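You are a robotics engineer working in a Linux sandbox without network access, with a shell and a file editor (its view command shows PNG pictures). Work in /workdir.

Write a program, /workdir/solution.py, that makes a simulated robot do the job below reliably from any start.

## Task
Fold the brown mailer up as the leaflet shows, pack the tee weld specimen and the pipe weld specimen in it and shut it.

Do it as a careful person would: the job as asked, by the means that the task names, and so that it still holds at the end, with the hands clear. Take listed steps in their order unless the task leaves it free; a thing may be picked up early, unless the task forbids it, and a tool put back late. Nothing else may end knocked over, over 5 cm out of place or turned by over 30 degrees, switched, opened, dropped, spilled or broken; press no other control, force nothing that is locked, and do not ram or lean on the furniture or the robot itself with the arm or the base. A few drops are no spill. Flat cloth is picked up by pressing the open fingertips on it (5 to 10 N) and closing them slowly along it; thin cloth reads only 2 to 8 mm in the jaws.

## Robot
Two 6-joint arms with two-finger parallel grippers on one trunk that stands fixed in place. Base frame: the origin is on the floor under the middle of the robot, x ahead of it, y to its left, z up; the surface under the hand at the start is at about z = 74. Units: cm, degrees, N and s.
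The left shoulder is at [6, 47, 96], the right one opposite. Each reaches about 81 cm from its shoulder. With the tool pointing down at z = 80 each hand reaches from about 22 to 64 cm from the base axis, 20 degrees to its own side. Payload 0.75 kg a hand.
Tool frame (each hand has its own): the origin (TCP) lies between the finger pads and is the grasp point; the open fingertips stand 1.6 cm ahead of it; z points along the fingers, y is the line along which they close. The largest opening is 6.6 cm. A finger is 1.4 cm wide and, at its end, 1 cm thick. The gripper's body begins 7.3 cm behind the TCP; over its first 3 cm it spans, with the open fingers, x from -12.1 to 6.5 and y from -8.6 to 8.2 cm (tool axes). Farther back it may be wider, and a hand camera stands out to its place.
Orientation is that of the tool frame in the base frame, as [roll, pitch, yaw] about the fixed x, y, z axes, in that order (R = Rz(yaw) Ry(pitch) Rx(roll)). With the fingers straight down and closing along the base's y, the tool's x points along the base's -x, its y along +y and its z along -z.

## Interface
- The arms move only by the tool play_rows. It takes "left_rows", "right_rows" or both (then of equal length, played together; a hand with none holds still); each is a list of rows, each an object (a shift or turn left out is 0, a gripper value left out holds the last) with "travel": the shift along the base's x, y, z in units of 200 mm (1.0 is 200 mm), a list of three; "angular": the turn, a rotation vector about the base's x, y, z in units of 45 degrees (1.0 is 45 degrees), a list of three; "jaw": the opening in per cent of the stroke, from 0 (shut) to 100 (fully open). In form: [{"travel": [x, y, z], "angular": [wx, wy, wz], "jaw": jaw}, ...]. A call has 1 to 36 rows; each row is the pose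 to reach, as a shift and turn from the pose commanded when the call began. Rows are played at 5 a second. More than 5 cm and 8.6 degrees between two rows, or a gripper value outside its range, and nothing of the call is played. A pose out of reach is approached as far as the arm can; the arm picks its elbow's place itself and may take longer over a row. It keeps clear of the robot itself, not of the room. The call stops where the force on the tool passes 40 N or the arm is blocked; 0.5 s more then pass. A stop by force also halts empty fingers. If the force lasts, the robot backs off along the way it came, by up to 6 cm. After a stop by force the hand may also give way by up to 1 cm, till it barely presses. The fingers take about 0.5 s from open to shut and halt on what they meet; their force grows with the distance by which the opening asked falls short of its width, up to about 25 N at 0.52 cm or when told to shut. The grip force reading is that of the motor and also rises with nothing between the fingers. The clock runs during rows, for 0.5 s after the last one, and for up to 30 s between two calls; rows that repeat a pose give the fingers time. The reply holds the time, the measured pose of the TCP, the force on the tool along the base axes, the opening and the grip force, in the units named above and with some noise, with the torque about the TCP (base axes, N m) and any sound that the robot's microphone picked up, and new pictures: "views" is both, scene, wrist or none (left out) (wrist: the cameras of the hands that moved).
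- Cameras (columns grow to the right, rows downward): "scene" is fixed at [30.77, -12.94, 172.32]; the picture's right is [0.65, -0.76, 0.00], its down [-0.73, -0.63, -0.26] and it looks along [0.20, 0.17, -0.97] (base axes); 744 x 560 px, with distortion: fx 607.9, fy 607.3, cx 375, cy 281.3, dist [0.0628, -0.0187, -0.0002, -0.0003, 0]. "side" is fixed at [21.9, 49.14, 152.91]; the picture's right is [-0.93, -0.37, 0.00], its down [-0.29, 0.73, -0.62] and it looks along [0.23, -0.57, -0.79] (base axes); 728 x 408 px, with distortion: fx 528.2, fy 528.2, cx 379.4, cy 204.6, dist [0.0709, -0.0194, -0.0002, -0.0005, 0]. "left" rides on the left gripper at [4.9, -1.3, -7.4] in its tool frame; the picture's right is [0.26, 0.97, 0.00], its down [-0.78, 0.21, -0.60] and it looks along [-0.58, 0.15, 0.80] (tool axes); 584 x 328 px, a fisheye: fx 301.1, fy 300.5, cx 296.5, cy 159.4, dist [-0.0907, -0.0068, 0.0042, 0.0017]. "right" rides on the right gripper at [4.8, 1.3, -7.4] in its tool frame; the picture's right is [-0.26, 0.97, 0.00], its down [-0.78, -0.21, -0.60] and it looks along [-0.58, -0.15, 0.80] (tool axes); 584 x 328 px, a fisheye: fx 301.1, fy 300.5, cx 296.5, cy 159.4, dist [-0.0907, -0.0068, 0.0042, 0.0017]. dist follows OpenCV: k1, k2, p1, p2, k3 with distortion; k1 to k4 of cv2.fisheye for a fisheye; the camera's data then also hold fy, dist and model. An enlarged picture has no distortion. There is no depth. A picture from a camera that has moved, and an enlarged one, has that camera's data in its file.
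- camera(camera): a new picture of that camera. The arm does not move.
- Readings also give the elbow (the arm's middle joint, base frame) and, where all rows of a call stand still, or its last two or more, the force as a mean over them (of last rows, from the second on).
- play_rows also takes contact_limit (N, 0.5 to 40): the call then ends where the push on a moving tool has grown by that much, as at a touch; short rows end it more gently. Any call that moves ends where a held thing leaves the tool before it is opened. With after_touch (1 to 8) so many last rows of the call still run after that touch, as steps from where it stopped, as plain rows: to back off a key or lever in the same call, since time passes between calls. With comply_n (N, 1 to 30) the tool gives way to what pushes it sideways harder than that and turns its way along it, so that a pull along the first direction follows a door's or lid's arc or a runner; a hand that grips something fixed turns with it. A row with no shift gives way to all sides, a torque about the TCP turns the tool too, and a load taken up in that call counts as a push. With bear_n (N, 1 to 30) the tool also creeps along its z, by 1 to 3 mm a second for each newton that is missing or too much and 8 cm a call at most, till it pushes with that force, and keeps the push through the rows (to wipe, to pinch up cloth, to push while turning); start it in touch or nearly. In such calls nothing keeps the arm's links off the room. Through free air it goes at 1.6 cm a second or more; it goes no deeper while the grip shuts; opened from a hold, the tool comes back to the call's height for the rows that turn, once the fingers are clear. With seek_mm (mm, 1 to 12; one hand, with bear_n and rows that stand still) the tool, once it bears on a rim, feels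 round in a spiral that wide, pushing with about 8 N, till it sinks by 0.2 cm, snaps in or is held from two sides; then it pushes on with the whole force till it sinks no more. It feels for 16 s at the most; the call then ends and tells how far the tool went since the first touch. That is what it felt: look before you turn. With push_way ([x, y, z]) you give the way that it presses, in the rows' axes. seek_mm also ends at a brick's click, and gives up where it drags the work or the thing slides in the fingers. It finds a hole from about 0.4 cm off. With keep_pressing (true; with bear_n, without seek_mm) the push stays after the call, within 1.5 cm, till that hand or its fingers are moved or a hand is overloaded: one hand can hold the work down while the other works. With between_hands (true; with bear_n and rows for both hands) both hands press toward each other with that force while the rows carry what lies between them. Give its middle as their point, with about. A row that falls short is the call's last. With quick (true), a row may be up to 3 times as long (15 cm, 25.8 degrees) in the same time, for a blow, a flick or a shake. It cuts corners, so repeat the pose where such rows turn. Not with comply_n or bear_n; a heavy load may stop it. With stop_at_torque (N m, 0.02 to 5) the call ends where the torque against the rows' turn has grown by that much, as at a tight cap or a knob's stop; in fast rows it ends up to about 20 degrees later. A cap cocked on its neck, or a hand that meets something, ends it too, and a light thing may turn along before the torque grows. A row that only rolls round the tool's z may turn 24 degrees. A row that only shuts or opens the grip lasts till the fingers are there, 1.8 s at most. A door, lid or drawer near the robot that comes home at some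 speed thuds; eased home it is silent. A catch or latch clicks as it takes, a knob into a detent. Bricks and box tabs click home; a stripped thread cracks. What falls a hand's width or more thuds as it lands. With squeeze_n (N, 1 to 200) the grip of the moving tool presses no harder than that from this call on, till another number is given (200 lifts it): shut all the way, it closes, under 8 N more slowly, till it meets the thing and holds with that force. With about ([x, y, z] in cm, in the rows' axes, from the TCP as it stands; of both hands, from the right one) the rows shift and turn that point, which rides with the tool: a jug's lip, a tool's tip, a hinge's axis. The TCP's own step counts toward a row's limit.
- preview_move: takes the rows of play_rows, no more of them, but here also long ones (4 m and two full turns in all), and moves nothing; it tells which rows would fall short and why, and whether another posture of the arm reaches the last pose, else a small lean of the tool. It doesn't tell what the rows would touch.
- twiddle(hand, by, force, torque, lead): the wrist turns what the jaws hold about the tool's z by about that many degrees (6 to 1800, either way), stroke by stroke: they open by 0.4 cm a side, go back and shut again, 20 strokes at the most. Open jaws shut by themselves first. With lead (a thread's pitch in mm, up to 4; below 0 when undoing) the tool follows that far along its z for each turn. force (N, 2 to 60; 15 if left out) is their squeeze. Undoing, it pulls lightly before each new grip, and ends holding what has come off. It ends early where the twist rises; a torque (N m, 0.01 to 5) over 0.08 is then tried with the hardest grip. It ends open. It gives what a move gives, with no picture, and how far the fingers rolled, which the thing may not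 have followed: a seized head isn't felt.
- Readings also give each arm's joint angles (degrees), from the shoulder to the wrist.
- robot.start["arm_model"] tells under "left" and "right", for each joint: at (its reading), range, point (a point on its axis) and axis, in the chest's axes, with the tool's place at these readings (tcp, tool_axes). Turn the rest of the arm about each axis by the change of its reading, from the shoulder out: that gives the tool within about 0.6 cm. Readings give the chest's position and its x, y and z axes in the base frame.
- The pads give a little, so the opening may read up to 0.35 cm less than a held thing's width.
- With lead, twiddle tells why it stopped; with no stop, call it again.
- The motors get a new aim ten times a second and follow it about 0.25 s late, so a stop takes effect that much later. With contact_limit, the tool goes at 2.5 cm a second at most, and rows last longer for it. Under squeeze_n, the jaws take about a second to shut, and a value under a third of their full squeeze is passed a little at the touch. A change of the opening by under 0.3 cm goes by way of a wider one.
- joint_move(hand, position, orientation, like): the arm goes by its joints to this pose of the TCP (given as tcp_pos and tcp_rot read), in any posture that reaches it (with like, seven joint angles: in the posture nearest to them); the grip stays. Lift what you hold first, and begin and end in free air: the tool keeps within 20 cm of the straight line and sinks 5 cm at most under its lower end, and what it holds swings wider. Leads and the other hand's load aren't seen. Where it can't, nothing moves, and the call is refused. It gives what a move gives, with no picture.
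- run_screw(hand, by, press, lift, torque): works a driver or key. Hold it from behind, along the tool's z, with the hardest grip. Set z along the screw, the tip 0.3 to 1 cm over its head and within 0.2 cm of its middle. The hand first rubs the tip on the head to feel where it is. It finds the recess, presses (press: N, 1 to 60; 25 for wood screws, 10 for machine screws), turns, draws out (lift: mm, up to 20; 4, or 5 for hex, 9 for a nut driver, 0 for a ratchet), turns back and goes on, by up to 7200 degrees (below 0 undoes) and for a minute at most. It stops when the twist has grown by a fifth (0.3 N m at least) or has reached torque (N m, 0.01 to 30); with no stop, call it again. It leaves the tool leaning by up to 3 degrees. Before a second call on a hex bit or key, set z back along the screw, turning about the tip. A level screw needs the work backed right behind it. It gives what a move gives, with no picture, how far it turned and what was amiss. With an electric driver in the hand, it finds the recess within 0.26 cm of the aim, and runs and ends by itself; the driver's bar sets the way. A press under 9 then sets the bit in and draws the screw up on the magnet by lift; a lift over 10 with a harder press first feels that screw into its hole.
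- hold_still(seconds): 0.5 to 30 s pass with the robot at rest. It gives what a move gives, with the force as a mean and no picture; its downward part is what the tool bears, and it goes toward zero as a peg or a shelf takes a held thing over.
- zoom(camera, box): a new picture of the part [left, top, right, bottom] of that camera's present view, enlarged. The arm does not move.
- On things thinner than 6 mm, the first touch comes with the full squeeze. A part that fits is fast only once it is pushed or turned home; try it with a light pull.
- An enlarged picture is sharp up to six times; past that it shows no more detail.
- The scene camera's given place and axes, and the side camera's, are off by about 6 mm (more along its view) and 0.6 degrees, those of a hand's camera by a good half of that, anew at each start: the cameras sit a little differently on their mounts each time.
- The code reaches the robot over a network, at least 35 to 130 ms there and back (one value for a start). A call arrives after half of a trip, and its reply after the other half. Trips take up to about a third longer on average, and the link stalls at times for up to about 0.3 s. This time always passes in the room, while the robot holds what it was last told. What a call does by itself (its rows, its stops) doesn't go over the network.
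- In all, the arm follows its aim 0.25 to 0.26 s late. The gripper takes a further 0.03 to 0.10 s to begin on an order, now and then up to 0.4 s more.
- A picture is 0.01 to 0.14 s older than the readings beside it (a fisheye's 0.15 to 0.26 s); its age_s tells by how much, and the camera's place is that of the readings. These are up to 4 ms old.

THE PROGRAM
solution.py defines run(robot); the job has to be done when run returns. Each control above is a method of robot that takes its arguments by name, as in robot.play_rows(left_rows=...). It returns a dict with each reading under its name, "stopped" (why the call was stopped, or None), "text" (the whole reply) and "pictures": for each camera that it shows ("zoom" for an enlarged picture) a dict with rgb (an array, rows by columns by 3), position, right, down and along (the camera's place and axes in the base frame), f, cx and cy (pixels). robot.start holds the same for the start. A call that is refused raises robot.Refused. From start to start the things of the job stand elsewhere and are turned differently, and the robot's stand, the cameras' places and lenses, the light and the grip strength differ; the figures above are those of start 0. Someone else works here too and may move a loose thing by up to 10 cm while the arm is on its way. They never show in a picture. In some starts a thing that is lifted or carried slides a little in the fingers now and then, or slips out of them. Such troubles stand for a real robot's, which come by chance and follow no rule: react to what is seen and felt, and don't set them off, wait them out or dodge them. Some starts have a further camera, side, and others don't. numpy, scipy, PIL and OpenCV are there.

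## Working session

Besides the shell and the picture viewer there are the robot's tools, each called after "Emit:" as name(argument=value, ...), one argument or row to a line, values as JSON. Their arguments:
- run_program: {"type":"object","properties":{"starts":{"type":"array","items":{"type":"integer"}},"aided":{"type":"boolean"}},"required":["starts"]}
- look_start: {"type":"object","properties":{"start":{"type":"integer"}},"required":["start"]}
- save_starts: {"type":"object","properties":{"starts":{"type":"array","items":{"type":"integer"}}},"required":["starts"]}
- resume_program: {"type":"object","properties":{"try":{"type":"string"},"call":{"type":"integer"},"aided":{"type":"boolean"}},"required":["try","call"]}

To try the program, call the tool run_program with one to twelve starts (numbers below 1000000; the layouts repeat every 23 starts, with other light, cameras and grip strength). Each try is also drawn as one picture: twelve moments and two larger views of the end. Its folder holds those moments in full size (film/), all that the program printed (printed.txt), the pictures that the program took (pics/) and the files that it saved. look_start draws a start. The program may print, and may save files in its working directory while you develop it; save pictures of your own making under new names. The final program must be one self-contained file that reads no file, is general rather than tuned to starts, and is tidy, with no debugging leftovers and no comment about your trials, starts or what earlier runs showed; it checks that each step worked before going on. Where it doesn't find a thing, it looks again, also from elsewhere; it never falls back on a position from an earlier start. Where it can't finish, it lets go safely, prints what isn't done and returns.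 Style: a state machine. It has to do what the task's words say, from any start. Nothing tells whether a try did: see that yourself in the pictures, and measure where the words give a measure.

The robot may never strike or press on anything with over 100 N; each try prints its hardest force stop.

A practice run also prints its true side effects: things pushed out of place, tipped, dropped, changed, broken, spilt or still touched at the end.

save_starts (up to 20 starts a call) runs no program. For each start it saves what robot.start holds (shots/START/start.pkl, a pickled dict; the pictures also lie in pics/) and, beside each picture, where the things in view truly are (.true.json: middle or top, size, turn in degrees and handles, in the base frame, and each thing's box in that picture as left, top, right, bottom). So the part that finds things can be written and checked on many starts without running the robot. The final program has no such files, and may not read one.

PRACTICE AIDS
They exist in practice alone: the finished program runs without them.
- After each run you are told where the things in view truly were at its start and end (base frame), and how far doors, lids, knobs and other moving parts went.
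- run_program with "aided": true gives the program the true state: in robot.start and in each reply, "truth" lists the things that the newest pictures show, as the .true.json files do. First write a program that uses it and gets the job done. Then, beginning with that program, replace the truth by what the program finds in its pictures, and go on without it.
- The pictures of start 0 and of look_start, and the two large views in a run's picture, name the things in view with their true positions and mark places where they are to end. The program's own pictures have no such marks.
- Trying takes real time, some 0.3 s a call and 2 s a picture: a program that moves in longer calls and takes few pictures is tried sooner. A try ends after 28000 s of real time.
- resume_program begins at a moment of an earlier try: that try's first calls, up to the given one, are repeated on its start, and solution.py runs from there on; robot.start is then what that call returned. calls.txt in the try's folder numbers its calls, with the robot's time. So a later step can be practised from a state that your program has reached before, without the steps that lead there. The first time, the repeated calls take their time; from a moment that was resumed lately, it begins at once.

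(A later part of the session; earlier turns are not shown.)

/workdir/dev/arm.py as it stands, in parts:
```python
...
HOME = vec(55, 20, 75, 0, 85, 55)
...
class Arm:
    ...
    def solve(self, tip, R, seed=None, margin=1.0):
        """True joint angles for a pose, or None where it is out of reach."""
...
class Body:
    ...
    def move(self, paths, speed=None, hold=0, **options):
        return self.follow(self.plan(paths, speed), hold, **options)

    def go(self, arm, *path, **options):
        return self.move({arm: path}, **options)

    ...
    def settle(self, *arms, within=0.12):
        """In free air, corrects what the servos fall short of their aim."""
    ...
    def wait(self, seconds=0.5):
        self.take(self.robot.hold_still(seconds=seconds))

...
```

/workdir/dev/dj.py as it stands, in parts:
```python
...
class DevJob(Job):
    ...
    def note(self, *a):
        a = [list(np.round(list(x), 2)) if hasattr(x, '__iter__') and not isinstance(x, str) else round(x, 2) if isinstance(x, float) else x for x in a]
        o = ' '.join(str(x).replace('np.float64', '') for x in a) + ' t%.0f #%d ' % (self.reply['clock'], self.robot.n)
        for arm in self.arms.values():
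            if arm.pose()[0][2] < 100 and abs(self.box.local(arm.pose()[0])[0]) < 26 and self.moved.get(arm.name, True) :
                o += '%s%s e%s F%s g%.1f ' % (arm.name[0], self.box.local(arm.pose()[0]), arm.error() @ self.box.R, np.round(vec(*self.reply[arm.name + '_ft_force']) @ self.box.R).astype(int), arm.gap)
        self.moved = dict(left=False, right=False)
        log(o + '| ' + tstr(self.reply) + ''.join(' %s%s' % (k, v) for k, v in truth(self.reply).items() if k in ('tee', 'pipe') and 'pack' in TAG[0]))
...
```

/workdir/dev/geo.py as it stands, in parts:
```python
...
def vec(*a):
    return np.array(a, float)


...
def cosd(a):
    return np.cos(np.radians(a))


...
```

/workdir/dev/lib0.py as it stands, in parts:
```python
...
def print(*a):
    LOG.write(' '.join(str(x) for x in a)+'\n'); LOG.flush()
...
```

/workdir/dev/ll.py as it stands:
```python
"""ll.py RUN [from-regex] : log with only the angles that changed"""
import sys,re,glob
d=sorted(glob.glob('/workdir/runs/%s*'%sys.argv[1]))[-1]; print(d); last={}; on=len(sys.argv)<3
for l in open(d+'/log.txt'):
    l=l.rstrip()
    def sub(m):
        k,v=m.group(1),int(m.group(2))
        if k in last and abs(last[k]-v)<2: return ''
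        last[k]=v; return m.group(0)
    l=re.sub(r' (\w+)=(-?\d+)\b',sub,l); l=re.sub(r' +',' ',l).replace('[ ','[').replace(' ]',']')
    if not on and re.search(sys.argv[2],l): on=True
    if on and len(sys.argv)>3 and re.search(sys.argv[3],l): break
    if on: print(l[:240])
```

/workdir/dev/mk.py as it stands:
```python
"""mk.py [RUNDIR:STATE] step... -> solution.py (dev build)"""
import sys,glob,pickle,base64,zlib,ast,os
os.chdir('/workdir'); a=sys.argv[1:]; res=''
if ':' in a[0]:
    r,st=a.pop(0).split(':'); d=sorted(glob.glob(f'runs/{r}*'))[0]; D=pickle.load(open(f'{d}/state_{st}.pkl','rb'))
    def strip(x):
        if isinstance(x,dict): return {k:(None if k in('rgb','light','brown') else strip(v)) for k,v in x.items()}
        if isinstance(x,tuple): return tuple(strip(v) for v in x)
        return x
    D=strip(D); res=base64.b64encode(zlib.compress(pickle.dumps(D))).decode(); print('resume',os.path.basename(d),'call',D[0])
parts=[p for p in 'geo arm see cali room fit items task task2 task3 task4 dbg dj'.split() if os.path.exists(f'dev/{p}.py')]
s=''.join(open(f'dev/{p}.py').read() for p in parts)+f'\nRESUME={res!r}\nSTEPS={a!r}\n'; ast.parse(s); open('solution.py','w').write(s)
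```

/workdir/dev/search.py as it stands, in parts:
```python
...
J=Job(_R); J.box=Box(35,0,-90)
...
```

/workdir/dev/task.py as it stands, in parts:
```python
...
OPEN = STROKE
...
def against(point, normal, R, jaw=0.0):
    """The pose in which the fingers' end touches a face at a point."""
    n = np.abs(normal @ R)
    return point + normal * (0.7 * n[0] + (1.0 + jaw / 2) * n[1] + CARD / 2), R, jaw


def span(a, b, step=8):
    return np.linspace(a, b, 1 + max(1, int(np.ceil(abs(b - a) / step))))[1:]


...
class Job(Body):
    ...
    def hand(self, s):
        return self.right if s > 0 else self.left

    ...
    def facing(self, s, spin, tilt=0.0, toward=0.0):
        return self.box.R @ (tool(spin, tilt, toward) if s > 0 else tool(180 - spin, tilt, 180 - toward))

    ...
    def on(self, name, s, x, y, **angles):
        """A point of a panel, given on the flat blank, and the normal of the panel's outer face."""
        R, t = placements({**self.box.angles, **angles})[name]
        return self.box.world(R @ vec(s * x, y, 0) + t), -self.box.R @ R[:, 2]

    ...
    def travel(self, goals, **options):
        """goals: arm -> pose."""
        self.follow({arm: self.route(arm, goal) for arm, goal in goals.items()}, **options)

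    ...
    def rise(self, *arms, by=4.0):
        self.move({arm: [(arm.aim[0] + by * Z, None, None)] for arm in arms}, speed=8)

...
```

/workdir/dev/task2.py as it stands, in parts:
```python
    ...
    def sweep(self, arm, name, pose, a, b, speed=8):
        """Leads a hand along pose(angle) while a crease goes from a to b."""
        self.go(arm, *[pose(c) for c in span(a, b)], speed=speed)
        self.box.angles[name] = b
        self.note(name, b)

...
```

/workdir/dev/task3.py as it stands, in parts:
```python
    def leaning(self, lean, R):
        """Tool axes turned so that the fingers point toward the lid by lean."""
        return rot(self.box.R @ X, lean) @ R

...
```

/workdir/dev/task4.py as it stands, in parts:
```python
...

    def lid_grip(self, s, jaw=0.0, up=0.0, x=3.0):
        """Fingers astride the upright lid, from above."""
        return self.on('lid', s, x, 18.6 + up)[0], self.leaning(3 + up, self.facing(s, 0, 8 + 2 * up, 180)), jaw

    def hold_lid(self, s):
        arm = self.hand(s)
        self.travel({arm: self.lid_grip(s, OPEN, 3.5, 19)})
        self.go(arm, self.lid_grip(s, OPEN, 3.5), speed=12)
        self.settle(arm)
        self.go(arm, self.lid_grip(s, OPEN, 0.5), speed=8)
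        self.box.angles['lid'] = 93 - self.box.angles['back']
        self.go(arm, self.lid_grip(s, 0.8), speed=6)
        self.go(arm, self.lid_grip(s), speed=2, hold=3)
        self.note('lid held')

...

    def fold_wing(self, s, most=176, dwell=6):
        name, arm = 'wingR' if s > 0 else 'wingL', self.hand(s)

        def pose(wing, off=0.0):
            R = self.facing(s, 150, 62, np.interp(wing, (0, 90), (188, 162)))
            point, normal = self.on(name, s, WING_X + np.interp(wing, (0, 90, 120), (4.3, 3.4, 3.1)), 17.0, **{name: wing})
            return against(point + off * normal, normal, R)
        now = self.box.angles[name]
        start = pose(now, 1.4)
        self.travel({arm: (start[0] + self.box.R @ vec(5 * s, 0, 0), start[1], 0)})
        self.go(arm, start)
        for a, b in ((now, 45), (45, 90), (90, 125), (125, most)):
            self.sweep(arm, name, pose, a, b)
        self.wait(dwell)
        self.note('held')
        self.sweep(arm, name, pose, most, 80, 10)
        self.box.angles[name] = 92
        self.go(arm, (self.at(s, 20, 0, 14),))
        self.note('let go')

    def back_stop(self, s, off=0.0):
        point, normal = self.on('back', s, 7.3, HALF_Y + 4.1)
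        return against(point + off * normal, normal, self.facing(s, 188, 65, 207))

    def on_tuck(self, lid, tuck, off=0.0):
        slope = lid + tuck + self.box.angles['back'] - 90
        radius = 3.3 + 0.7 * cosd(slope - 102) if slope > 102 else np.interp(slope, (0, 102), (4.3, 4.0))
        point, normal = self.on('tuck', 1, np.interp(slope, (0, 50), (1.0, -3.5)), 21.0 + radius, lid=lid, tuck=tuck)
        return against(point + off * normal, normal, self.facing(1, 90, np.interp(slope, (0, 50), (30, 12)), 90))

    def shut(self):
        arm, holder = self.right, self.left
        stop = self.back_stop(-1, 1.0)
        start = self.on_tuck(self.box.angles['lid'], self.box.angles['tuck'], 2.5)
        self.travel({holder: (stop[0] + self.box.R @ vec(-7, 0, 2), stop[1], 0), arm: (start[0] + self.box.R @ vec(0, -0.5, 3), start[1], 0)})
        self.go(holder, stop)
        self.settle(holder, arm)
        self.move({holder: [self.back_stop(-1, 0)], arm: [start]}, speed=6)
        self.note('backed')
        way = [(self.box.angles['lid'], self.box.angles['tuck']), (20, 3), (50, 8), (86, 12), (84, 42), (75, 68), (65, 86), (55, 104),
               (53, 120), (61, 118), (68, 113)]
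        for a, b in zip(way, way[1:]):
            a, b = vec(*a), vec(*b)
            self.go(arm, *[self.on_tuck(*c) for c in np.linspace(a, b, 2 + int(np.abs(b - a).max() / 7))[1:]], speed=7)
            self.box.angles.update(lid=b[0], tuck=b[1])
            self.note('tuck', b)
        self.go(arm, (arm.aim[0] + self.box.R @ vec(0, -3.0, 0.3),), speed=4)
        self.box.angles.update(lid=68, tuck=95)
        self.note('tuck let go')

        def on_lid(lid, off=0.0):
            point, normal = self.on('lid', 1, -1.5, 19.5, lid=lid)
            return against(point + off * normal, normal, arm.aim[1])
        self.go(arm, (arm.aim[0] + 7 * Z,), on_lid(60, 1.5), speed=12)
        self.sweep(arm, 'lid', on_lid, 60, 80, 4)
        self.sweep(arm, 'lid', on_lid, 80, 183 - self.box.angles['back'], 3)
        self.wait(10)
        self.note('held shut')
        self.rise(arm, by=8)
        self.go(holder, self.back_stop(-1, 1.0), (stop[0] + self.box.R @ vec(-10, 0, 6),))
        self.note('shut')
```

View /workdir/runs/044_start14/film.png

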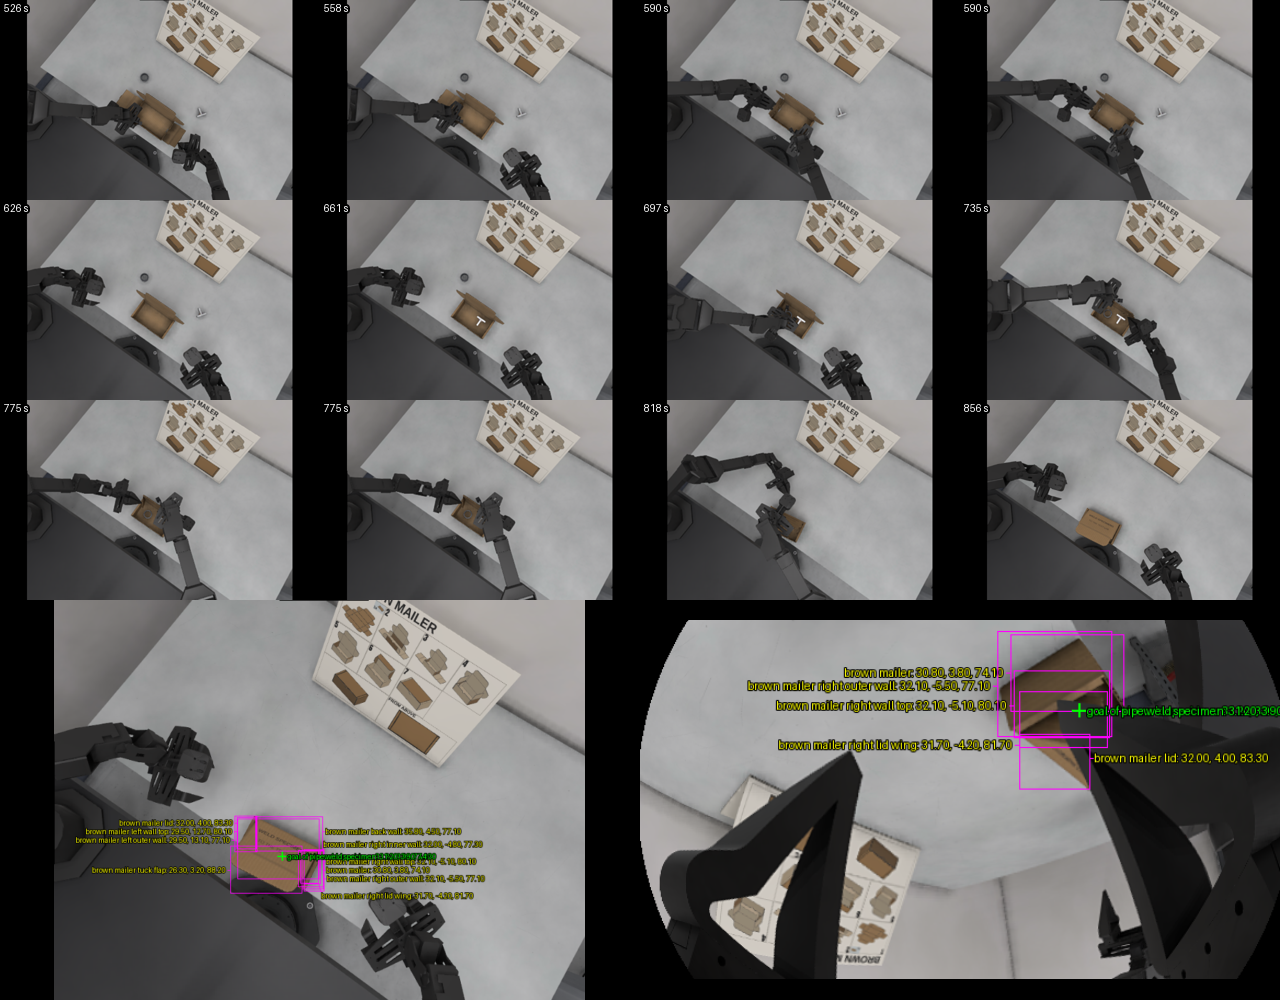

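```bash
cd /workdir; python3 - <<'E'
p='dev/task4.py'; s=open(p).read()
a=s.index("    def lid_grip("); b=s.index("    def hold_lid(")
s=s[:a]+'''    def lid_grip(self, s, jaw=0.0, up=0.0, x=3.0, lean=3.0):
        """Fingers astride the lid, from its free end; the lid leans forward by lean."""
        point = self.on('lid', s, x, 18.6 + up, lid=90 + lean - self.box.angles['back'])[0]
        return point, self.leaning(lean + up, self.facing(s, 0, 8 + 2 * up, 180)), jaw

'''+s[b:]
a=s.index("    def fold_wing(")
s=s[:a]+'''    def tip_lid(self, s, most=48, rest=27):
        """With the lid in hand, starts its crease."""
        arm = self.hand(s)
        self.box.angles['back'] = 91
        for a, b in ((3, 12), (12, 20), (20, 30), (30, most)):
            self.go(arm, *[self.lid_grip(s, lean=c) for c in span(a, b, 5)], speed=7)
            self.note('lid', b)
        self.wait(5)
        self.box.angles['back'] = 89
        self.go(arm, *[self.lid_grip(s, lean=c) for c in span(most, rest, 5)], speed=10)
        self.box.angles['lid'] = rest + 1
        self.go(arm, self.lid_grip(s, 5, lean=rest), self.lid_grip(s, 5, 3.5, lean=rest), self.lid_grip(s, 5, 3.5, 19, rest), speed=12)
        self.note('let go')

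'''+s[a:]
s=s.replace("np.interp(slope, (0, 50), (1.0, -3.5))","-3.5").replace("np.interp(slope, (0, 50), (30, 12))","22")
s=s.replace("(20, 3), (50, 8), (86, 12)","(50, 5), (86, 10)")
open(p,'w').write(s)
E
python3 dev/mk.py 044:fold_wing_-1 'tip_lid(1)' look shut look; python3 dev/mock.py 14; cat w/mock/log.txt | tail -12 | cut -c1-200
```

```text
resume 044_start14 call 384
calls 387 pictures 0 time 4

tip_lid(1): r.tip/lid -0.5#385(0.2); r.tip/tuck -0.5#385(0.2); r.root/tuck -1.3#385(1.0); 
    self.go(arm, *[self.lid_grip(s, lean=c) for c in span(a, b, 5)], speed=7)
    ~~~~~~~^^^^^^^^^^^^^^^^^^^^^^^^^^^^^^^^^^^^^^^^^^^^^^^^^^^^^^^^^^^^^^^^^^
  File "solution.py", line 417, in go
    return self.move({arm: path}, **options)
           ~~~~~~~~~^^^^^^^^^^^^^^^^^^^^^^^^
  File "solution.py", line 414, in move
    return self.follow(self.plan(paths, speed), hold, **options)
                       ~~~~~~~~~^^^^^^^^^^^^^^
  File "solution.py", line 396, in plan
    raise Trouble('the %s hand cannot reach %s' % (arm.name, np.round(tip, 1)))
sol.Trouble: the right hand cannot reach [39.1 -2.7 86.3]
```

```bash
cd /workdir; cat dev/search.py; cat > w/s1.py <<'E'
exec(open('/workdir/dev/search.py').read())
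J.box.x,J.box.y=37.5,0
J.box.angles.update(back=90,front=90,outerL=90,outerR=90,topL=85,topR=85,innerL=95,innerR=95,wingL=93,wingR=93,fearL=90,fearR=90,bearL=90,bearR=90)
arm=J.right
for tilt in (0,8,16,25,35):
  for spin in (0,180):
    print(tilt,spin)
    for lean in (3,15,25,35,48):
        p=J.on('lid',1,3,18.6,lid=lean)[0]; R=J.leaning(lean,J.facing(1,spin,tilt,180))
        q=arm.solve(p,R,HOME,-90); print('   ',lean,None if q is None else np.round(q))
E
python3 w/s1.py
```

```text
import pickle,sys,os
for _p in 'geo arm see cali room items task task2 task3 grip'.split():
    if os.path.exists(f'/workdir/dev/{_p}.py'): exec(open(f'/workdir/dev/{_p}.py').read()) if _p not in('task','task2','task3') else None
exec(''.join(open(f'/workdir/dev/{p}.py').read() for p in('task','task2','task3','task4') if os.path.exists(f'/workdir/dev/{p}.py')))
np.set_printoptions(precision=1,suppress=True,linewidth=200)
from scipy.spatial import ConvexHull
from functools import lru_cache
class _R: start=pickle.load(open('/workdir/shots/0/start.pkl','rb'))
J=Job(_R); J.box=Box(35,0,-90)
@lru_cache(None)
def hulls(jaw,side):
    o={}
    for n,B in gripper_boxes(jaw,side).items():
        H=ConvexHull(B); pts=np.concatenate([B]+[B[i]+(B[j]-B[i])*np.linspace(0,1,4)[1:-1,None] for i in range(len(B)) for j in range(i)])
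        o[n]=(np.unique(H.equations.round(4),axis=0),pts,B)
    return o
PP={}
for n in NAMES:
    g=np.stack(np.meshgrid(np.arange(-22,22,1.),np.arange(-12,27,1.),[0]),-1).reshape(-1,3); PP[n]=np.r_[g[within(PANELS[n][3],g)],edge_points(PANELS[n][3],.6)[0]]
def cloud(angles,touch=()):
    pl=placements({**J.box.angles,**angles}); W={n:J.box.world(PP[n]@pl[n][0].T+pl[n][1]) for n in NAMES}
    W={n:p for n,p in W.items() if p[:,2].max()>74.5}; lab=np.concatenate([[n]*len(p) for n,p in W.items()])
    return np.concatenate(list(W.values())),lab,np.isin(lab,touch)
def clear(s,pose,C,O=None):
    tip,R,jaw=pose; P,lab,touch=C; L=((P-tip)@R); near=np.abs(L).max(1)<24; best=(9,'')
    if O is not None: LO=(O-tip)@R
    for part,(E,pts,B) in hulls(round(jaw,1),-s).items():
        w=tip+B@R.T; d=(L@E[:,:3].T+E[:,3]).max(1); t=part[:3]
        d=d+np.where(touch,{'tip':3,'roo':1.0}.get(t,0),{'tip':.4}.get(t,0)); i=d.argmin()
        best=min(best,(d[i],t+'/'+lab[i]),(np.maximum(w[:,0]-16,w[:,2]-83).min()-2,t+'/trunk'))
        if t!='tip': best=min(best,(w[:,2].min()-74+(t=='roo'),t+'/table'))
        if O is not None: best=min(best,((LO@E[:,:3].T+E[:,3]).max(1).min()-1.5,t+'/other'))
    return best
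def others(s,pose):
    return None if pose is None else np.concatenate([pose[0]+p@pose[1].T for _,p,_ in hulls(round(pose[2],1),s).values()])
def best(s,frames,other=None,touch=(),spins=range(-45,300,15),tilts=range(0,71,10),towards=range(-180,180,15),n=6,cap=2.0):
    """frames: [(angles, R -> (tip,R,jaw))]"""
    Cs=[cloud(a,touch) for a,_ in frames]; O=others(s,other); res=[]; arm=J.hand(s)
    for tl in tilts:
        for tw in (towards if tl else [0]):
            for sp in spins:
                R=J.facing(s,sp,tl,tw); c=(9,'')
                for k,((a,f),C) in enumerate(zip(frames,Cs)):
                    d=clear(s,f(R),C,O); c=min(c,(d[0],d[1]+'@%d'%k))
                    if c[0]<-0.3: break
                else: res.append((min(c[0],cap),c[1],sp,tl,tw))
    res.sort(key=lambda r:(-round(r[0],1),r[3])); out=0
    for c,why,sp,tl,tw in res:
        R=J.facing(s,sp,tl,tw); qs=[arm.solve(*f(R)[:2],HOME,5) for _,f in (frames[0],frames[len(frames)//2],frames[-1])]
        if any(q is None for q in qs) or min(q[4] for q in qs)<18: continue
        print('  %.1f %s spin %d tilt %d toward %d q2 %.0f q5 %.0f q6 %.0f'%(c,why,sp,tl,tw,max(q[1] for q in qs),min(q[4] for q in qs),qs[0][5])); out+=1
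        if out>=n: break
    if not out: print('  none of',len(res))
def check(s,poses,other=None,touch=()):
    O=others(s,other)
    for a,p in poses:
        q=J.hand(s).solve(*p[:2],HOME,3); c=clear(s,p,cloud(a,touch),O)
        print('  ',{k:round(v) for k,v in a.items()},J.box.local(p[0]),'%.1f %s'%c,None if q is None else np.round(q[[1,4,5]]))
0 0
    3 [ 51.  48.  46.  -2.  84. 142.]
    15 [ 57.  39.  65. -13.  68. 151.]
    25 [ 61.  35.  75. -25.  59. 162.]
    35 [ 66.  34.  83. -40.  54. 177.]
    48 [  71.   35.   91.  -60.   54. -161.]
0 180
    3 [ 51.  48.  46.  -2.  84. -38.]
    15 [ 57.  39.  65. -13.  68. -29.]
    25 [ 61.  35.  75. -26.  59. -18.]
    35 [ 66.  34.  83. -40.  54.  -3.]
    48 [ 71.  35.  91. -60.  54.  19.]
8 0
    3 [ 49.  42.  58.   3.  72. 138.]
    15 [ 55.  34.  74.  -9.  57. 147.]
    25 [ 59.  31.  84. -23.  47. 160.]
    35 [ 64.  29.  92. -42.  42. 179.]
    48 [  70.   31.   99.  -68.   44. -155.]
8 180
    3 [ 49.  42.  58.   3.  72. -42.]
    15 [ 55.  34.  74.  -9.  57. -33.]
    25 [ 59.  31.  84. -23.  47. -20.]
    35 [ 64.  29.  92. -42.  42.  -1.]
    48 [ 70.  31.  99. -68.  44.  25.]
16 0
    3 [ 47.  37.  68.  10.  61. 133.]
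    15 [ 52.  30.  82.  -2.  46. 141.]
    25 [ 57.  27.  91. -19.  36. 156.]
    35 [  62.   26.   99.  -45.   30. -179.]
    48 [  68.   28.  105.  -80.   34. -145.]
16 180
    3 [ 47.  37.  68.  10.  61. -47.]
    15 [ 52.  30.  82.  -2.  46. -38.]
    25 [ 57.  27.  91. -19.  36. -24.]
    35 [ 62.  26.  99. -45.  30.   1.]
    48 [ 68.  28. 105. -79.  34.  35.]
25 0
    3 [ 45.  33.  77.  20.  51. 124.]
    15 [ 50.  27.  90.  10.  35. 130.]
    25 [ 54.  24.  98.  -9.  23. 146.]
    35 [  59.   24.  105.  -51.   17. -174.]
    48 [  65.   26.  112. -102.   26. -125.]
25 180
    3 [ 45.  34.  77.  20.  51. -56.]
    15 [ 50.  27.  90.   9.  35. -50.]
    25 [ 54.  24.  98.  -9.  23. -34.]
    35 [ 59.  24. 105. -51.  17.   6.]
    48 [  65.   26.  112. -102.   26.   55.]
35 0
    3 [ 42.  31.  85.  36.  43. 108.]
    15 [ 46.  26.  97.  33.  26. 105.]
    25 [ 51.  23. 105.  28.  12. 107.]
    35 [  55.   22.  111. -117.    3. -111.]
    48 [  60.   25.  118. -141.   23.  -90.]
35 180
    3 [ 42.  31.  85.  36.  43. -72.]
    15 [ 46.  26.  97.  33.  26. -74.]
    25 [ 51.  23. 105.  28.  12. -73.]
    35 [  55.   22.  111. -115.    4.   67.]
    48 [  61.   25.  117. -140.   23.   89.]
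```

```bash
cd /workdir; python3 - <<'E'
p='dev/task4.py'; s=open(p).read()
a=s.index("    def lid_grip("); b=s.index("    def fold_wing(")
s=s[:a]+'''    def lid_grip(self, s, jaw=0.0, up=0.0, x=3.0, lean=3.0, spin=0):
        """Fingers astride the lid, from its free end; the lid leans forward by lean."""
        point = self.on('lid', s, x, 18.6 + up, lid=90 + lean - self.box.angles['back'])[0]
        return point, self.leaning(lean + up, self.facing(s, spin, 8 + 2 * up, 180)), jaw

    def hold_lid(self, s, **how):
        arm = self.hand(s)
        self.travel({arm: self.lid_grip(s, OPEN, 3.5, 19, **how)})
        self.go(arm, self.lid_grip(s, OPEN, 3.5, **how), speed=12)
        self.settle(arm)
        self.go(arm, self.lid_grip(s, OPEN, 0.5, **how), speed=8)
        self.box.angles['lid'] = 93 - self.box.angles['back']
        self.go(arm, self.lid_grip(s, 0.8, **how), speed=6)
        self.go(arm, self.lid_grip(s, **how), speed=2, hold=3)
        self.note('lid held')

    def leave_lid(self, s, **how):
        self.go(self.hand(s), self.lid_grip(s, 5, **how), self.lid_grip(s, 5, 3.5, **how), self.lid_grip(s, 5, 3.5, 19, **how), speed=12)

    def tip_lid(self, s, most=55, rest=30):
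        """Starts the lid's crease with the lid in hand."""
        arm = self.hand(s)
        self.hold_lid(s, spin=180)
        self.box.angles['back'] = 91
        for a, b in ((3, 12), (12, 20), (20, 30), (30, most)):
            self.go(arm, *[self.lid_grip(s, lean=c, spin=180) for c in span(a, b, 5)], speed=7)
            self.box.angles['lid'] = b
            self.note('lid', b)
        self.wait(5)
        self.box.angles['back'] = 89
        self.go(arm, *[self.lid_grip(s, lean=c, spin=180) for c in span(most, rest, 5)], speed=10)
        self.box.angles['lid'] = rest + 1
        self.leave_lid(s, lean=rest, spin=180)
        self.note('let go')

'''+s[b:]
open(p,'w').write(s)
E
python3 dev/mk.py 044:fold_wing_-1 'leave_lid(1)' look 'tip_lid(1)' look shut look; python3 dev/mock.py 14; cat w/mock/log.txt | tail -3 | cut -c1-200
```

```text
resume 044_start14 call 384
calls 433 pictures 9 time 78

tip_lid(1): r.tip/lid -0.5#396(0.6); r.tip/tuck -0.5#396(0.6); r.root/tuck -1.2#396(0.8); r.q5/ 21.8#403(1.0); 
== done shut call 428 t 73.80000000000001
LOOK #433 (36.5, -0.2, 74.1, -88.0, 0) front=89 back=89 lid=94 tuck=95 fearR=89 bearR=89 wingR=93 outerR=90 topR=83 innerR=96 fearL=89 bearL=89 wingL=92 outerL=90 topL=85 innerL=94
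== done look call 433 t 77.80000000000001
```

Emit:
resume_program(
  try="044_start14",
  call=384,
  aided=true,
)

```text
start 14: the program ran to its end; ended at 832 s after 24 calls; force stops 0; side effects: none; picture: runs/045_start14/film.png
truly, at the start (base frame, cm): brown mailer middle [36.5, -0.2, 74.1], turned -88.0 degrees; tee weld specimen middle [54.1, -17.2, 74.8], turned -37.0 degrees; brown mailer inside top [36.9, -0.1, 74.3], turned -88.0 degrees; pipe weld specimen middle [53.1, 17.1, 74.8], turned 166.0 degrees; brown mailer left outer wall middle [36.0, 12.1, 74.1], turned to -0.0 degrees (shut 90.0, open 0.0); brown mailer left wall top middle [35.9, 15.4, 74.1], turned to -0.0 degrees (shut 90.0, open 0.0); brown mailer left back ear middle [44.0, 11.4, 74.1], turned to 0.0 degrees (shut 90.0, open 0.0); brown mailer left inner wall middle [35.8, 18.6, 74.1], turned to -0.0 degrees (shut 90.0, open 0.0); brown mailer left front ear middle [28.1, 10.8, 74.1], turned to -0.0 degrees (shut 90.0, open 0.0); brown mailer left lid wing middle [52.2, 10.8, 74.1], turned to 0.0 degrees (shut 90.0, open 0.0); brown mailer back wall middle [44.6, 0.2, 74.1], turned to -0.0 degrees (shut 90.0, open 0.0); brown mailer front wall middle [28.5, -0.5, 74.1], turned to -0.0 degrees (shut 90.0, open 0.0); brown mailer right front ear middle [29.0, -11.7, 74.1], turned to -0.0 degrees (shut 90.0, open 0.0); brown mailer right wall top middle [37.1, -15.7, 74.1], turned to -0.0 degrees (shut 90.0, open 0.0); brown mailer right inner wall middle [37.3, -18.9, 74.1], turned to -0.0 degrees (shut 90.0, open 0.0); brown mailer lid middle [52.6, 0.5, 74.1], turned to -0.0 degrees (shut 90.0, open 0.0)
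truly, at the end (base frame, cm): brown mailer middle [38.6, 0.6, 74.1], turned -91.0 degrees; tee weld specimen middle [39.0, -2.7, 75.1], turned 88.0 degrees; brown mailer inside top [39.0, 0.6, 74.3], turned -91.0 degrees; pipe weld specimen middle [38.6, 3.9, 75.1], turned -67.0 degrees; brown mailer right lid wing middle [39.1, -7.6, 83.4], turned to 92.3 degrees (shut 90.0, open 0.0); brown mailer left lid wing middle [39.5, 8.6, 83.4], turned to 94.9 degrees (shut 90.0, open 0.0); brown mailer left wall top middle [38.8, 9.6, 80.1], turned to 89.3 degrees (shut 90.0, open 0.0); brown mailer right wall top middle [38.4, -8.5, 80.1], turned to 82.7 degrees (shut 90.0, open 0.0); brown mailer left front ear middle [35.9, 9.6, 77.0], turned to 89.4 degrees (shut 90.0, open 0.0); brown mailer right front ear middle [35.4, -8.4, 77.0], turned to 89.4 degrees (shut 90.0, open 0.0); brown mailer left outer wall middle [38.8, 9.9, 77.1], turned to 89.5 degrees (shut 90.0, open 0.0); brown mailer right outer wall middle [38.4, -8.8, 77.1], turned to 89.6 degrees (shut 90.0, open 0.0); brown mailer left inner wall middle [38.8, 9.2, 77.2], turned to 90.0 degrees (shut 90.0, open 0.0); brown mailer right inner wall middle [38.4, -8.1, 77.3], turned to 96.6 degrees (shut 90.0, open 0.0); brown mailer tuck flap middle [37.4, 0.6, 91.0], turned to 0.3 degrees (shut 90.0, open 0.0); brown mailer lid middle [41.2, 0.5, 84.4], turned to 28.1 degrees (shut 90.0, open 0.0)
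truly, parts that move: brown mailer left outer wall turns from 90 (shut) to 0 (open) degrees: -0 at the start, -0 to 90.3 on the way, 89.5 at the end; brown mailer left wall top turns from 90 (shut) to 0 (open) degrees: -0 at the start, -0 to 97.9 on the way, 89.3 at the end; brown mailer left back ear turns from 90 (shut) to 0 (open) degrees: 0 at the start, 0 to 89.8 on the way, 89.5 at the end; brown mailer left inner wall turns from 90 (shut) to 0 (open) degrees: -0 at the start, -0 to 101.5 on the way, 90 at the end; brown mailer left front ear turns from 90 (shut) to 0 (open) degrees: -0 at the start, -0 to 89.8 on the way, 89.4 at the end; brown mailer left lid wing turns from 90 (shut) to 0 (open) degrees: 0 at the start, 0 to 162 on the way, 94.9 at the end; brown mailer back wall turns from 90 (shut) to 0 (open) degrees: -0 at the start, -0 to 91.3 on the way, 91.3 at the end; brown mailer front wall turns from 90 (shut) to 0 (open) degrees: -0 at the start, -0 to 88.9 on the way, 88.9 at the end
```

```bash
cd /workdir; python3 dev/ll.py "" | grep -v '^== done' | cut -c1-230
```

```text
/workdir/runs/045_start14
LOOK #390 (38.3, 0.6, 74.1, -91.0, 0) front=89 back=87 lid=6 fearR=89 bearR=89 wingR=92 outerR=90 topR=83 innerR=97 fearL=89 bearL=89 wingL=95 outerL=90 topL=89 innerL=90
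lid held t809 #396 l[-21.94 -5.11 19.45] e[0.17 0.28 0.45] F[2 3 -4] g6.6 r[3. 5.15 13.72] e[-0. 0.1 0.13] F[0 0 3] g0.2 | (38.4, 0.6, 74.2, -91.0, 0) lid=4
lid 12 t811 #397 r[3.02 3.51 13.59] e[0.02 0.04 0.14] F[-17 12 -1] g0.2 | (38.2, 0.6, 74.2, -91.0, 0) back=91 lid=11
lid 20 t812 #398 r[2.98 2.48 13.31] e[-0.02 0.02 0.16] F[-15 10 -2] g0.2 | (38.2, 0.7, 74.2, -91.0, 0) lid=18
lid 30 t813 #399 r[3. 1.25 12.72] e[-0. -0.01 0.12] F[-15 7 0] g0.2 | (38.3, 0.7, 74.2, -91.0, 0) lid=28
lid 55 t816 #400 r[2.92 -1.24 10.61] e[-0.08 -0.08 0.23] F[-2 0 4] g0.2 | (38.4, 0.8, 74.2, -90.0, 1) lid=52
let go t828 #403 r[18.88 -0.11 15.99] e[-0.12 0.18 0.37] F[-8 6 -1] g5.1 | (38.6, 0.6, 74.1, -91.0, 0) lid=28
LOOK #408 (38.6, 0.6, 74.1, -91.0, 0)
 eval('job.' + step + ('' if '(' in step else '()')); job.save(step.replace('(', '_').replace(')', '').replace(',', '_'))
 ~~~~^^^^^^^^^^^^^^^^^^^^^^^^^^^^^^^^^^^^^^^^^^^^^^^
 File "<string>", line 1, in <module>
 File "solution.py", line 1328, in shut
 self.travel({holder: (stop[0] + self.box.R @ vec(-7, 0, 2), stop[1], 0), arm: (start[0] + self.box.R @ vec(0, -0.5, 3), start[1], 0)})
 ~~~~~~~~~~~^^^^^^^^^^^^^^^^^^^^^^^^^^^^^^^^^^^^^^^^^^^^^^^^^^^^^^^^^^^^^^^^^^^^^^^^^^^^^^^^^^^^^^^^^^^^^^^^^^^^^^^^^^^^^^^^^^^^^^^^^^^
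 File "solution.py", line 842, in travel
 self.follow({arm: self.route(arm, goal) for arm, goal in goals.items()}, **options)
 ~~~~~~~~~~^^^^^^^^^^^
 File "solution.py", line 837, in route
 raise Trouble('the %s hand cannot reach %s' % (arm.name, np.round(goal[0], 1)))
<run_path>.Trouble: the right hand cannot reach [39.7 3.6 97.]
```

```bash
cd /workdir; cat > w/s1.py <<'E'
exec(open('/workdir/dev/search.py').read())
J.box.x,J.box.y=40,1.5
J.box.angles.update(back=90,front=90,outerL=90,outerR=90,topL=85,topR=85,innerL=95,innerR=95,wingL=93,wingR=93,fearL=90,fearR=90,bearL=90,bearR=90)
arm=J.right
for x in (-3.5,0):
 for lean,side in ((22,0),(22,8),(22,14),(15,15),(25,45)):
    print(x,lean,side)
    for lid,tuck,off in ((28,0,2.5),(50,5,0),(86,10,0),(53,120,0),(68,113,0)):
        p,n=J.on('tuck',1,x,25,lid=lid,tuck=tuck); R=J.leaning(lean,J.facing(1,90,side,180))
        q=arm.solve(p+(off+.85)*n,R,HOME,-90); print('   ',lid,tuck,None if q is None else np.round(q),end='')
    print()
E
python3 w/s1.py
```

```text
-3.5 22 0
    28 0 None    50 5 [ 68.  47.  48. -21.  77.  71.]    86 10 [ 72.  49.  61. -23.  65.  81.]    53 120 [ 67.  52.  52. -22.  68.  74.]    68 113 [ 68.  53.  55. -22.  65.  76.]
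-3.5 22 8
    28 0 [ 61.  48.  38. -15.  76.  60.]    50 5 [ 67.  40.  62. -19.  63.  72.]    86 10 [ 71.  43.  72. -23.  51.  81.]    53 120 [ 66.  46.  65. -20.  54.  74.]    68 113 [ 67.  47.  67. -22.  51.  77.]
-3.5 22 14
    28 0 [ 59.  42.  50. -12.  65.  59.]    50 5 [ 66.  36.  70. -17.  53.  71.]    86 10 [ 70.  40.  80. -23.  42.  82.]    53 120 [ 65.  42.  73. -19.  44.  73.]    68 113 [ 66.  44.  75. -21.  41.  76.]
-3.5 15 15
    28 0 [57. 45. 43. -4. 71. 56.]    50 5 [63. 37. 66. -7. 57. 64.]    86 10 [ 67.  40.  78. -11.  43.  72.]    53 120 [62. 43. 70. -8. 47. 64.]    68 113 [63. 44. 72. -9. 44. 66.]
-3.5 25 45
    28 0 [52. 28. 85. 35. 21. 13.]    50 5 [59. 26. 99. 51.  8.  1.]    86 10 [  63.   34.  105.  161.   10. -107.]    53 120 [ 57.  35.  99. 120.   9. -70.]    68 113 [ 58.  38. 100. 139.  10. -89.]
0 22 0
    28 0 [ 60.  46.  41. -19.  82.  61.]    50 5 [ 67.  39.  63. -21.  70.  73.]    86 10 [ 71.  42.  74. -24.  59.  82.]    53 120 [ 66.  45.  67. -23.  61.  76.]    68 113 [ 67.  46.  69. -24.  58.  78.]
0 22 8
    28 0 [ 59.  38.  56. -15.  68.  61.]    50 5 [ 66.  33.  74. -19.  58.  72.]    86 10 [ 69.  37.  84. -24.  46.  83.]    53 120 [ 64.  39.  77. -22.  48.  75.]    68 113 [ 65.  41.  79. -23.  45.  78.]
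0 22 14
    28 0 [ 57.  34.  64. -12.  59.  59.]    50 5 [ 64.  29.  81. -17.  48.  70.]    86 10 [ 68.  34.  90. -24.  37.  83.]    53 120 [ 63.  36.  84. -20.  39.  74.]    68 113 [ 64.  38.  85. -22.  36.  77.]
0 15 15
    28 0 [55. 36. 59. -4. 64. 54.]    50 5 [61. 30. 78. -7. 52. 63.]    86 10 [ 65.  35.  88. -11.  38.  71.]    53 120 [60. 37. 81. -8. 42. 63.]    68 113 [61. 39. 83. -9. 38. 65.]
0 25 45
    28 0 [49. 23. 93. 44. 20.  2.]    50 5 [ 56.  21. 107.  75.   9. -25.]    86 10 [  61.   30.  113.  159.   14. -107.]    53 120 [ 55.  32. 107. 130.  12. -82.]    68 113 [ 56.  35. 108. 143.  15. -95.]
```

```bash
cd /workdir; python3 - <<'E'
p='dev/task4.py'; s=open(p).read()
s=s.replace("self.on('tuck', 1, -3.5,","self.on('tuck', 1, -2.5,").replace("self.facing(1, 90, 22, 90))","self.leaning(22, self.facing(1, 90, 12, 180)))")
open(p,'w').write(s)
E
python3 dev/mk.py 045:look shut look; python3 dev/mock.py 14; cat w/mock/log.txt | tail -3 | cut -c1-200
```

```text
resume 045_start14 call 408
calls 433 pictures 3 time 42

shut: r.tip/front -0.1#421(1.0); 
== done shut call 428 t 38.300000000000004
LOOK #433 (36.5, -0.2, 74.1, -88.0, 0) front=89 back=91 lid=92 tuck=95 fearR=89 bearR=90 wingR=92 outerR=90 topR=83 innerR=97 fearL=89 bearL=90 wingL=95 outerL=90 topL=89 innerL=90
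== done look call 433 t 42.300000000000004
```

Emit:
resume_program(
  try="045_start14",
  call=408,
  aided=true,
)

```text
start 14: the program ran to its end; ended at 883 s after 28 calls; force stops 0; side effects: none; picture: runs/046_start14/film.png
truly, at the start (base frame, cm): brown mailer middle [36.5, -0.2, 74.1], turned -88.0 degrees; tee weld specimen middle [54.1, -17.2, 74.8], turned -37.0 degrees; brown mailer inside top [36.9, -0.1, 74.3], turned -88.0 degrees; pipe weld specimen middle [53.1, 17.1, 74.8], turned 166.0 degrees; brown mailer left outer wall middle [36.0, 12.1, 74.1], turned to -0.0 degrees (shut 90.0, open 0.0); brown mailer left wall top middle [35.9, 15.4, 74.1], turned to -0.0 degrees (shut 90.0, open 0.0); brown mailer left back ear middle [44.0, 11.4, 74.1], turned to 0.0 degrees (shut 90.0, open 0.0); brown mailer left inner wall middle [35.8, 18.6, 74.1], turned to -0.0 degrees (shut 90.0, open 0.0); brown mailer left front ear middle [28.1, 10.8, 74.1], turned to -0.0 degrees (shut 90.0, open 0.0); brown mailer left lid wing middle [52.2, 10.8, 74.1], turned to 0.0 degrees (shut 90.0, open 0.0); brown mailer back wall middle [44.6, 0.2, 74.1], turned to -0.0 degrees (shut 90.0, open 0.0); brown mailer front wall middle [28.5, -0.5, 74.1], turned to -0.0 degrees (shut 90.0, open 0.0); brown mailer right front ear middle [29.0, -11.7, 74.1], turned to -0.0 degrees (shut 90.0, open 0.0); brown mailer right wall top middle [37.1, -15.7, 74.1], turned to -0.0 degrees (shut 90.0, open 0.0); brown mailer right inner wall middle [37.3, -18.9, 74.1], turned to -0.0 degrees (shut 90.0, open 0.0); brown mailer lid middle [52.6, 0.5, 74.1], turned to -0.0 degrees (shut 90.0, open 0.0)
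truly, at the end (base frame, cm): brown mailer middle [38.1, 0.7, 74.1], turned -90.0 degrees; tee weld specimen middle [38.7, -2.6, 75.1], turned 91.0 degrees; brown mailer inside top [38.5, 0.7, 74.3], turned -90.0 degrees; pipe weld specimen middle [38.1, 4.2, 75.1], turned -65.0 degrees; brown mailer left lid wing middle [37.8, 8.7, 81.1], turned to 94.8 degrees (shut 90.0, open 0.0); brown mailer left wall top middle [38.1, 9.7, 80.1], turned to 89.3 degrees (shut 90.0, open 0.0); brown mailer right lid wing middle [37.8, -7.4, 81.1], turned to 92.2 degrees (shut 90.0, open 0.0); brown mailer right wall top middle [38.2, -8.3, 80.1], turned to 82.7 degrees (shut 90.0, open 0.0); brown mailer left outer wall middle [38.1, 10.1, 77.1], turned to 89.5 degrees (shut 90.0, open 0.0); brown mailer right outer wall middle [38.2, -8.6, 77.1], turned to 89.6 degrees (shut 90.0, open 0.0); brown mailer left inner wall middle [38.1, 9.3, 77.2], turned to 90.0 degrees (shut 90.0, open 0.0); brown mailer right inner wall middle [38.2, -7.9, 77.3], turned to 96.6 degrees (shut 90.0, open 0.0); brown mailer left back ear middle [40.9, 9.7, 76.9], turned to 89.5 degrees (shut 90.0, open 0.0); brown mailer tuck flap middle [32.8, 0.7, 87.1], turned to 1.3 degrees (shut 90.0, open 0.0); brown mailer lid middle [39.0, 0.7, 82.9], turned to 54.1 degrees (shut 90.0, open 0.0); brown mailer front wall middle [32.9, 0.7, 77.1], turned to 89.1 degrees (shut 90.0, open 0.0)
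truly, parts that move: brown mailer left outer wall turns from 90 (shut) to 0 (open) degrees: -0 at the start, -0 to 89.5 on the way, 89.5 at the end; brown mailer left wall top turns from 90 (shut) to 0 (open) degrees: -0 at the start, -0 to 89.3 on the way, 89.3 at the end; brown mailer left back ear turns from 90 (shut) to 0 (open) degrees: 0 at the start, 0 to 89.5 on the way, 89.5 at the end; brown mailer left inner wall turns from 90 (shut) to 0 (open) degrees: -0 at the start, -0 to 90 on the way, 90 at the end; brown mailer left front ear turns from 90 (shut) to 0 (open) degrees: -0 at the start, -0 to 89.4 on the way, 89.4 at the end; brown mailer left lid wing turns from 90 (shut) to 0 (open) degrees: 0 at the start, 0 to 94.9 on the way, 94.8 at the end; brown mailer back wall turns from 90 (shut) to 0 (open) degrees: -0 at the start, -0 to 91.3 on the way, 91.3 at the end; brown mailer front wall turns from 90 (shut) to 0 (open) degrees: -0 at the start, -0 to 89.2 on the way, 89.1 at the end
```

```bash
cd /workdir; python3 dev/ll.py "" | grep -v '^== done' | cut -c1-230
```

```text
/workdir/runs/046_start14
backed t842 #415 l[-7.45 6.33 4.29] e[-0.15 0.15 0.01] F[6 17 -9] g0.0 r[-2.61 1.09 20.39] e[-0.11 0.13 0.34] F[-2 0 4] g0.0 | (38.6, 0.5, 74.1, -91.0, 0) front=89 back=91 lid=28 bearR=90 wingR=92 fearL=89 bearL=90 wingL=95 outerL
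tuck [(50.0), (5.0)] t845 #416 r[-2.59 -5.39 15.7] e[-0.09 0.35 0.43] F[-17 7 -1] g0.0 | (38.6, 0.5, 74.1, -91.0, 0) lid=48 tuck=2 topR=83
tuck [(86.0), (10.0)] t848 #417 r[-2.6 -8.79 7.06] e[-0.1 0.2 0.53] F[-1 1 6] g0.0 | (38.5, 0.6, 74.1, -92.0, 0) lid=85 fearR=89
tuck [(84.0), (42.0)] t850 #418 r[-2.83 -8.65 5.57] e[-0.33 -0.28 0.67] F[13 -6 7] g0.0 | (38.6, 0.7, 74.2, -92.0, 1) lid=87 tuck=13
tuck [(75.0), (68.0)] t851 #419 r[-3. -8.27 6.18] e[-0.5 -0.81 0.46] F[1 -2 -6] g0.0 | (38.7, 0.9, 74.1, -92.0, 0) tuck=7
tuck [(65.0), (86.0)] t852 #420 r[-2.69 -6.83 7.34] e[-0.19 -0.3 0.25] F[0 -2 -5] g0.0 | (38.7, 0.9, 74.1, -92.0, 0) lid=84 tuck=3
tuck [(55.0), (104.0)] t854 #421 r[-2.67 -5.49 8.6] e[-0.17 -0.21 0.21] F[0 -1 -6] g0.0 | (38.7, 0.9, 74.1, -92.0, 0) lid=77
tuck [(53.0), (120.0)] t855 #422 r[-2.78 -4.58 8.78] e[-0.28 -0.29 0.33] F[13 -6 2] g0.0 | (38.7, 0.9, 74.1, -92.0, 0)
tuck [(61.0), (118.0)] t856 #423 r[-2.79 -4.62 7.77] e[-0.29 0.05 0.54] F[-2 0 6] g0.0 | (38.7, 0.9, 74.1, -92.0, 0) lid=81
tuck [(68.0), (113.0)] t857 #424 r[-2.76 -4.73 6.71] e[-0.26 0.32 0.6] F[-4 2 6] g0.0 | (38.7, 0.8, 74.1, -92.0, 0) lid=87
tuck let go t858 #425 r[-2.73 -7.56 6.92] e[-0.23 0.49 0.5] F[-15 5 -4] g0.0 | (38.2, 0.9, 74.1, -90.0, 0)
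lid 80 t862 #427 r[-1.68 -3.09 8.42] e[-0.18 0.16 0.41] F[-3 1 6] g0.0 | (38.2, 0.9, 74.1, -90.0, 0) lid=75
lid 91.7 t864 #428 r[-1.68 -3.36 6.6] e[-0.18 0.11 0.42] F[-1 1 6] g0.0 | (38.2, 0.9, 74.1, -90.0, 0) lid=87
held shut t874 #429 | (38.2, 0.9, 74.1, -90.0, 0)
shut t877 #431 l[-17.47 7.37 10.27] e[-0.17 0.18 -0.03] F[3 14 -7] g0.0 r[-1.52 -3.41 14.4] e[-0.02 0.07 0.22] F[-2 0 -6] g0.0 | (38.1, 0.7, 74.1, -90.0, 0) lid=54
LOOK #436 (38.1, 0.7, 74.1, -90.0, 0) outerR=90 innerR=97
```

```bash
cd /workdir; python3 - <<'E'
p='dev/task4.py'; s=open(p).read()
a=s.index("    def on_tuck(")
s=s[:a]+'''    def on_tuck(self, lid, tuck, off=0.0):
        slope = lid + tuck + self.box.angles['back'] - 90
        radius = 3.4 + 0.7 * cosd(slope - 112) if slope > 112 else np.interp(slope, (30, 90), (4.4, 4.1))
        point, normal = self.on('tuck', 1, -2.5, 21.0 + radius, lid=lid, tuck=tuck)
        return against(point + (off - 0.3) * normal, normal, self.leaning(22, self.facing(1, 90, 12, 180)))

    def insist(self, paths, extra, speed):
        """Leads hands along paths against a load; extra (arm -> shift) keeps what they have been giving way."""
        self.move({arm: [(p + extra[arm], *rest) for p, *rest in path] for arm, path in paths.items()}, speed=speed, hold=1)
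        for arm, path in paths.items():
            extra[arm] = np.clip(extra[arm] + 0.8 * (path[-1][0] - arm.pose()[0]), -1.6, 1.6)

    def shut(self):
        arm, holder = self.right, self.left
        self.box.angles['back'] = 91
        stop = self.back_stop(-1, 1.0)
        start = self.on_tuck(self.box.angles['lid'], self.box.angles['tuck'], 2.5)
        self.travel({holder: (stop[0] + self.box.R @ vec(-7, 0, 2), stop[1], 0), arm: (start[0] + self.box.R @ vec(0, -0.5, 2), start[1], 0)})
        self.go(holder, stop)
        self.settle(holder, arm)
        self.move({holder: [self.back_stop(-1, -0.1)], arm: [start]}, speed=6)
        self.note('backed')
        way = [(self.box.angles['lid'], self.box.angles['tuck']), (50, 3), (87, 6), (87, 22), (87, 40), (85, 58), (78, 72), (68, 88),
               (58, 106), (55, 120), (55, 120), (61, 118), (69, 111)]
        extra = {arm: np.zeros(3), holder: np.zeros(3)}
        for a, b in zip(way, way[1:]):
            a, b = vec(*a), vec(*b)
            self.insist({arm: [self.on_tuck(*c) for c in np.linspace(a, b, 2 + int(np.abs(b - a).max() / 7))[1:]],
                         holder: [self.back_stop(-1, -0.1)]}, extra, speed=6)
            self.box.angles.update(lid=b[0], tuck=b[1])
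            self.note('tuck', b)
        self.move({arm: [(arm.aim[0] + self.box.R @ vec(0, -3.5, 0.3),)], holder: [self.back_stop(-1, 0.2)]}, speed=4)
        self.box.angles.update(lid=68, tuck=95)
        self.note('tuck let go')

        def on_lid(lid, off=0.0):
            point, normal = self.on('lid', 1, -1.5, 19.5, lid=lid)
            return against(point + (off - 0.3) * normal, normal, self.facing(1, 90, 12, 180))
        self.go(arm, (arm.aim[0] + 7 * Z,), on_lid(60, 1.5), speed=12)
        self.note('over')
        self.sweep(arm, 'lid', on_lid, 60, 80, 4)
        self.sweep(arm, 'lid', on_lid, 80, 94, 3)
        self.wait(10)
        self.note('held shut')
        self.rise(arm, by=8)
        self.go(holder, self.back_stop(-1, 1.0), (stop[0] + self.box.R @ vec(-10, 0, 6),))
        self.note('shut')
'''
open(p,'w').write(s)
E
python3 dev/mk.py 045:look shut look; python3 dev/mock.py 14; cat w/mock/log.txt | tail -1 | cut -c1-200
```

```text
resume 045_start14 call 408
calls 436 pictures 3 time 50

shut: r.tip/tuck -0.3#413(0.9); r.tip/front -0.3#424(0.7); r.tip/lid -0.0#428(0.5); 
== done look call 436 t 50.0
```

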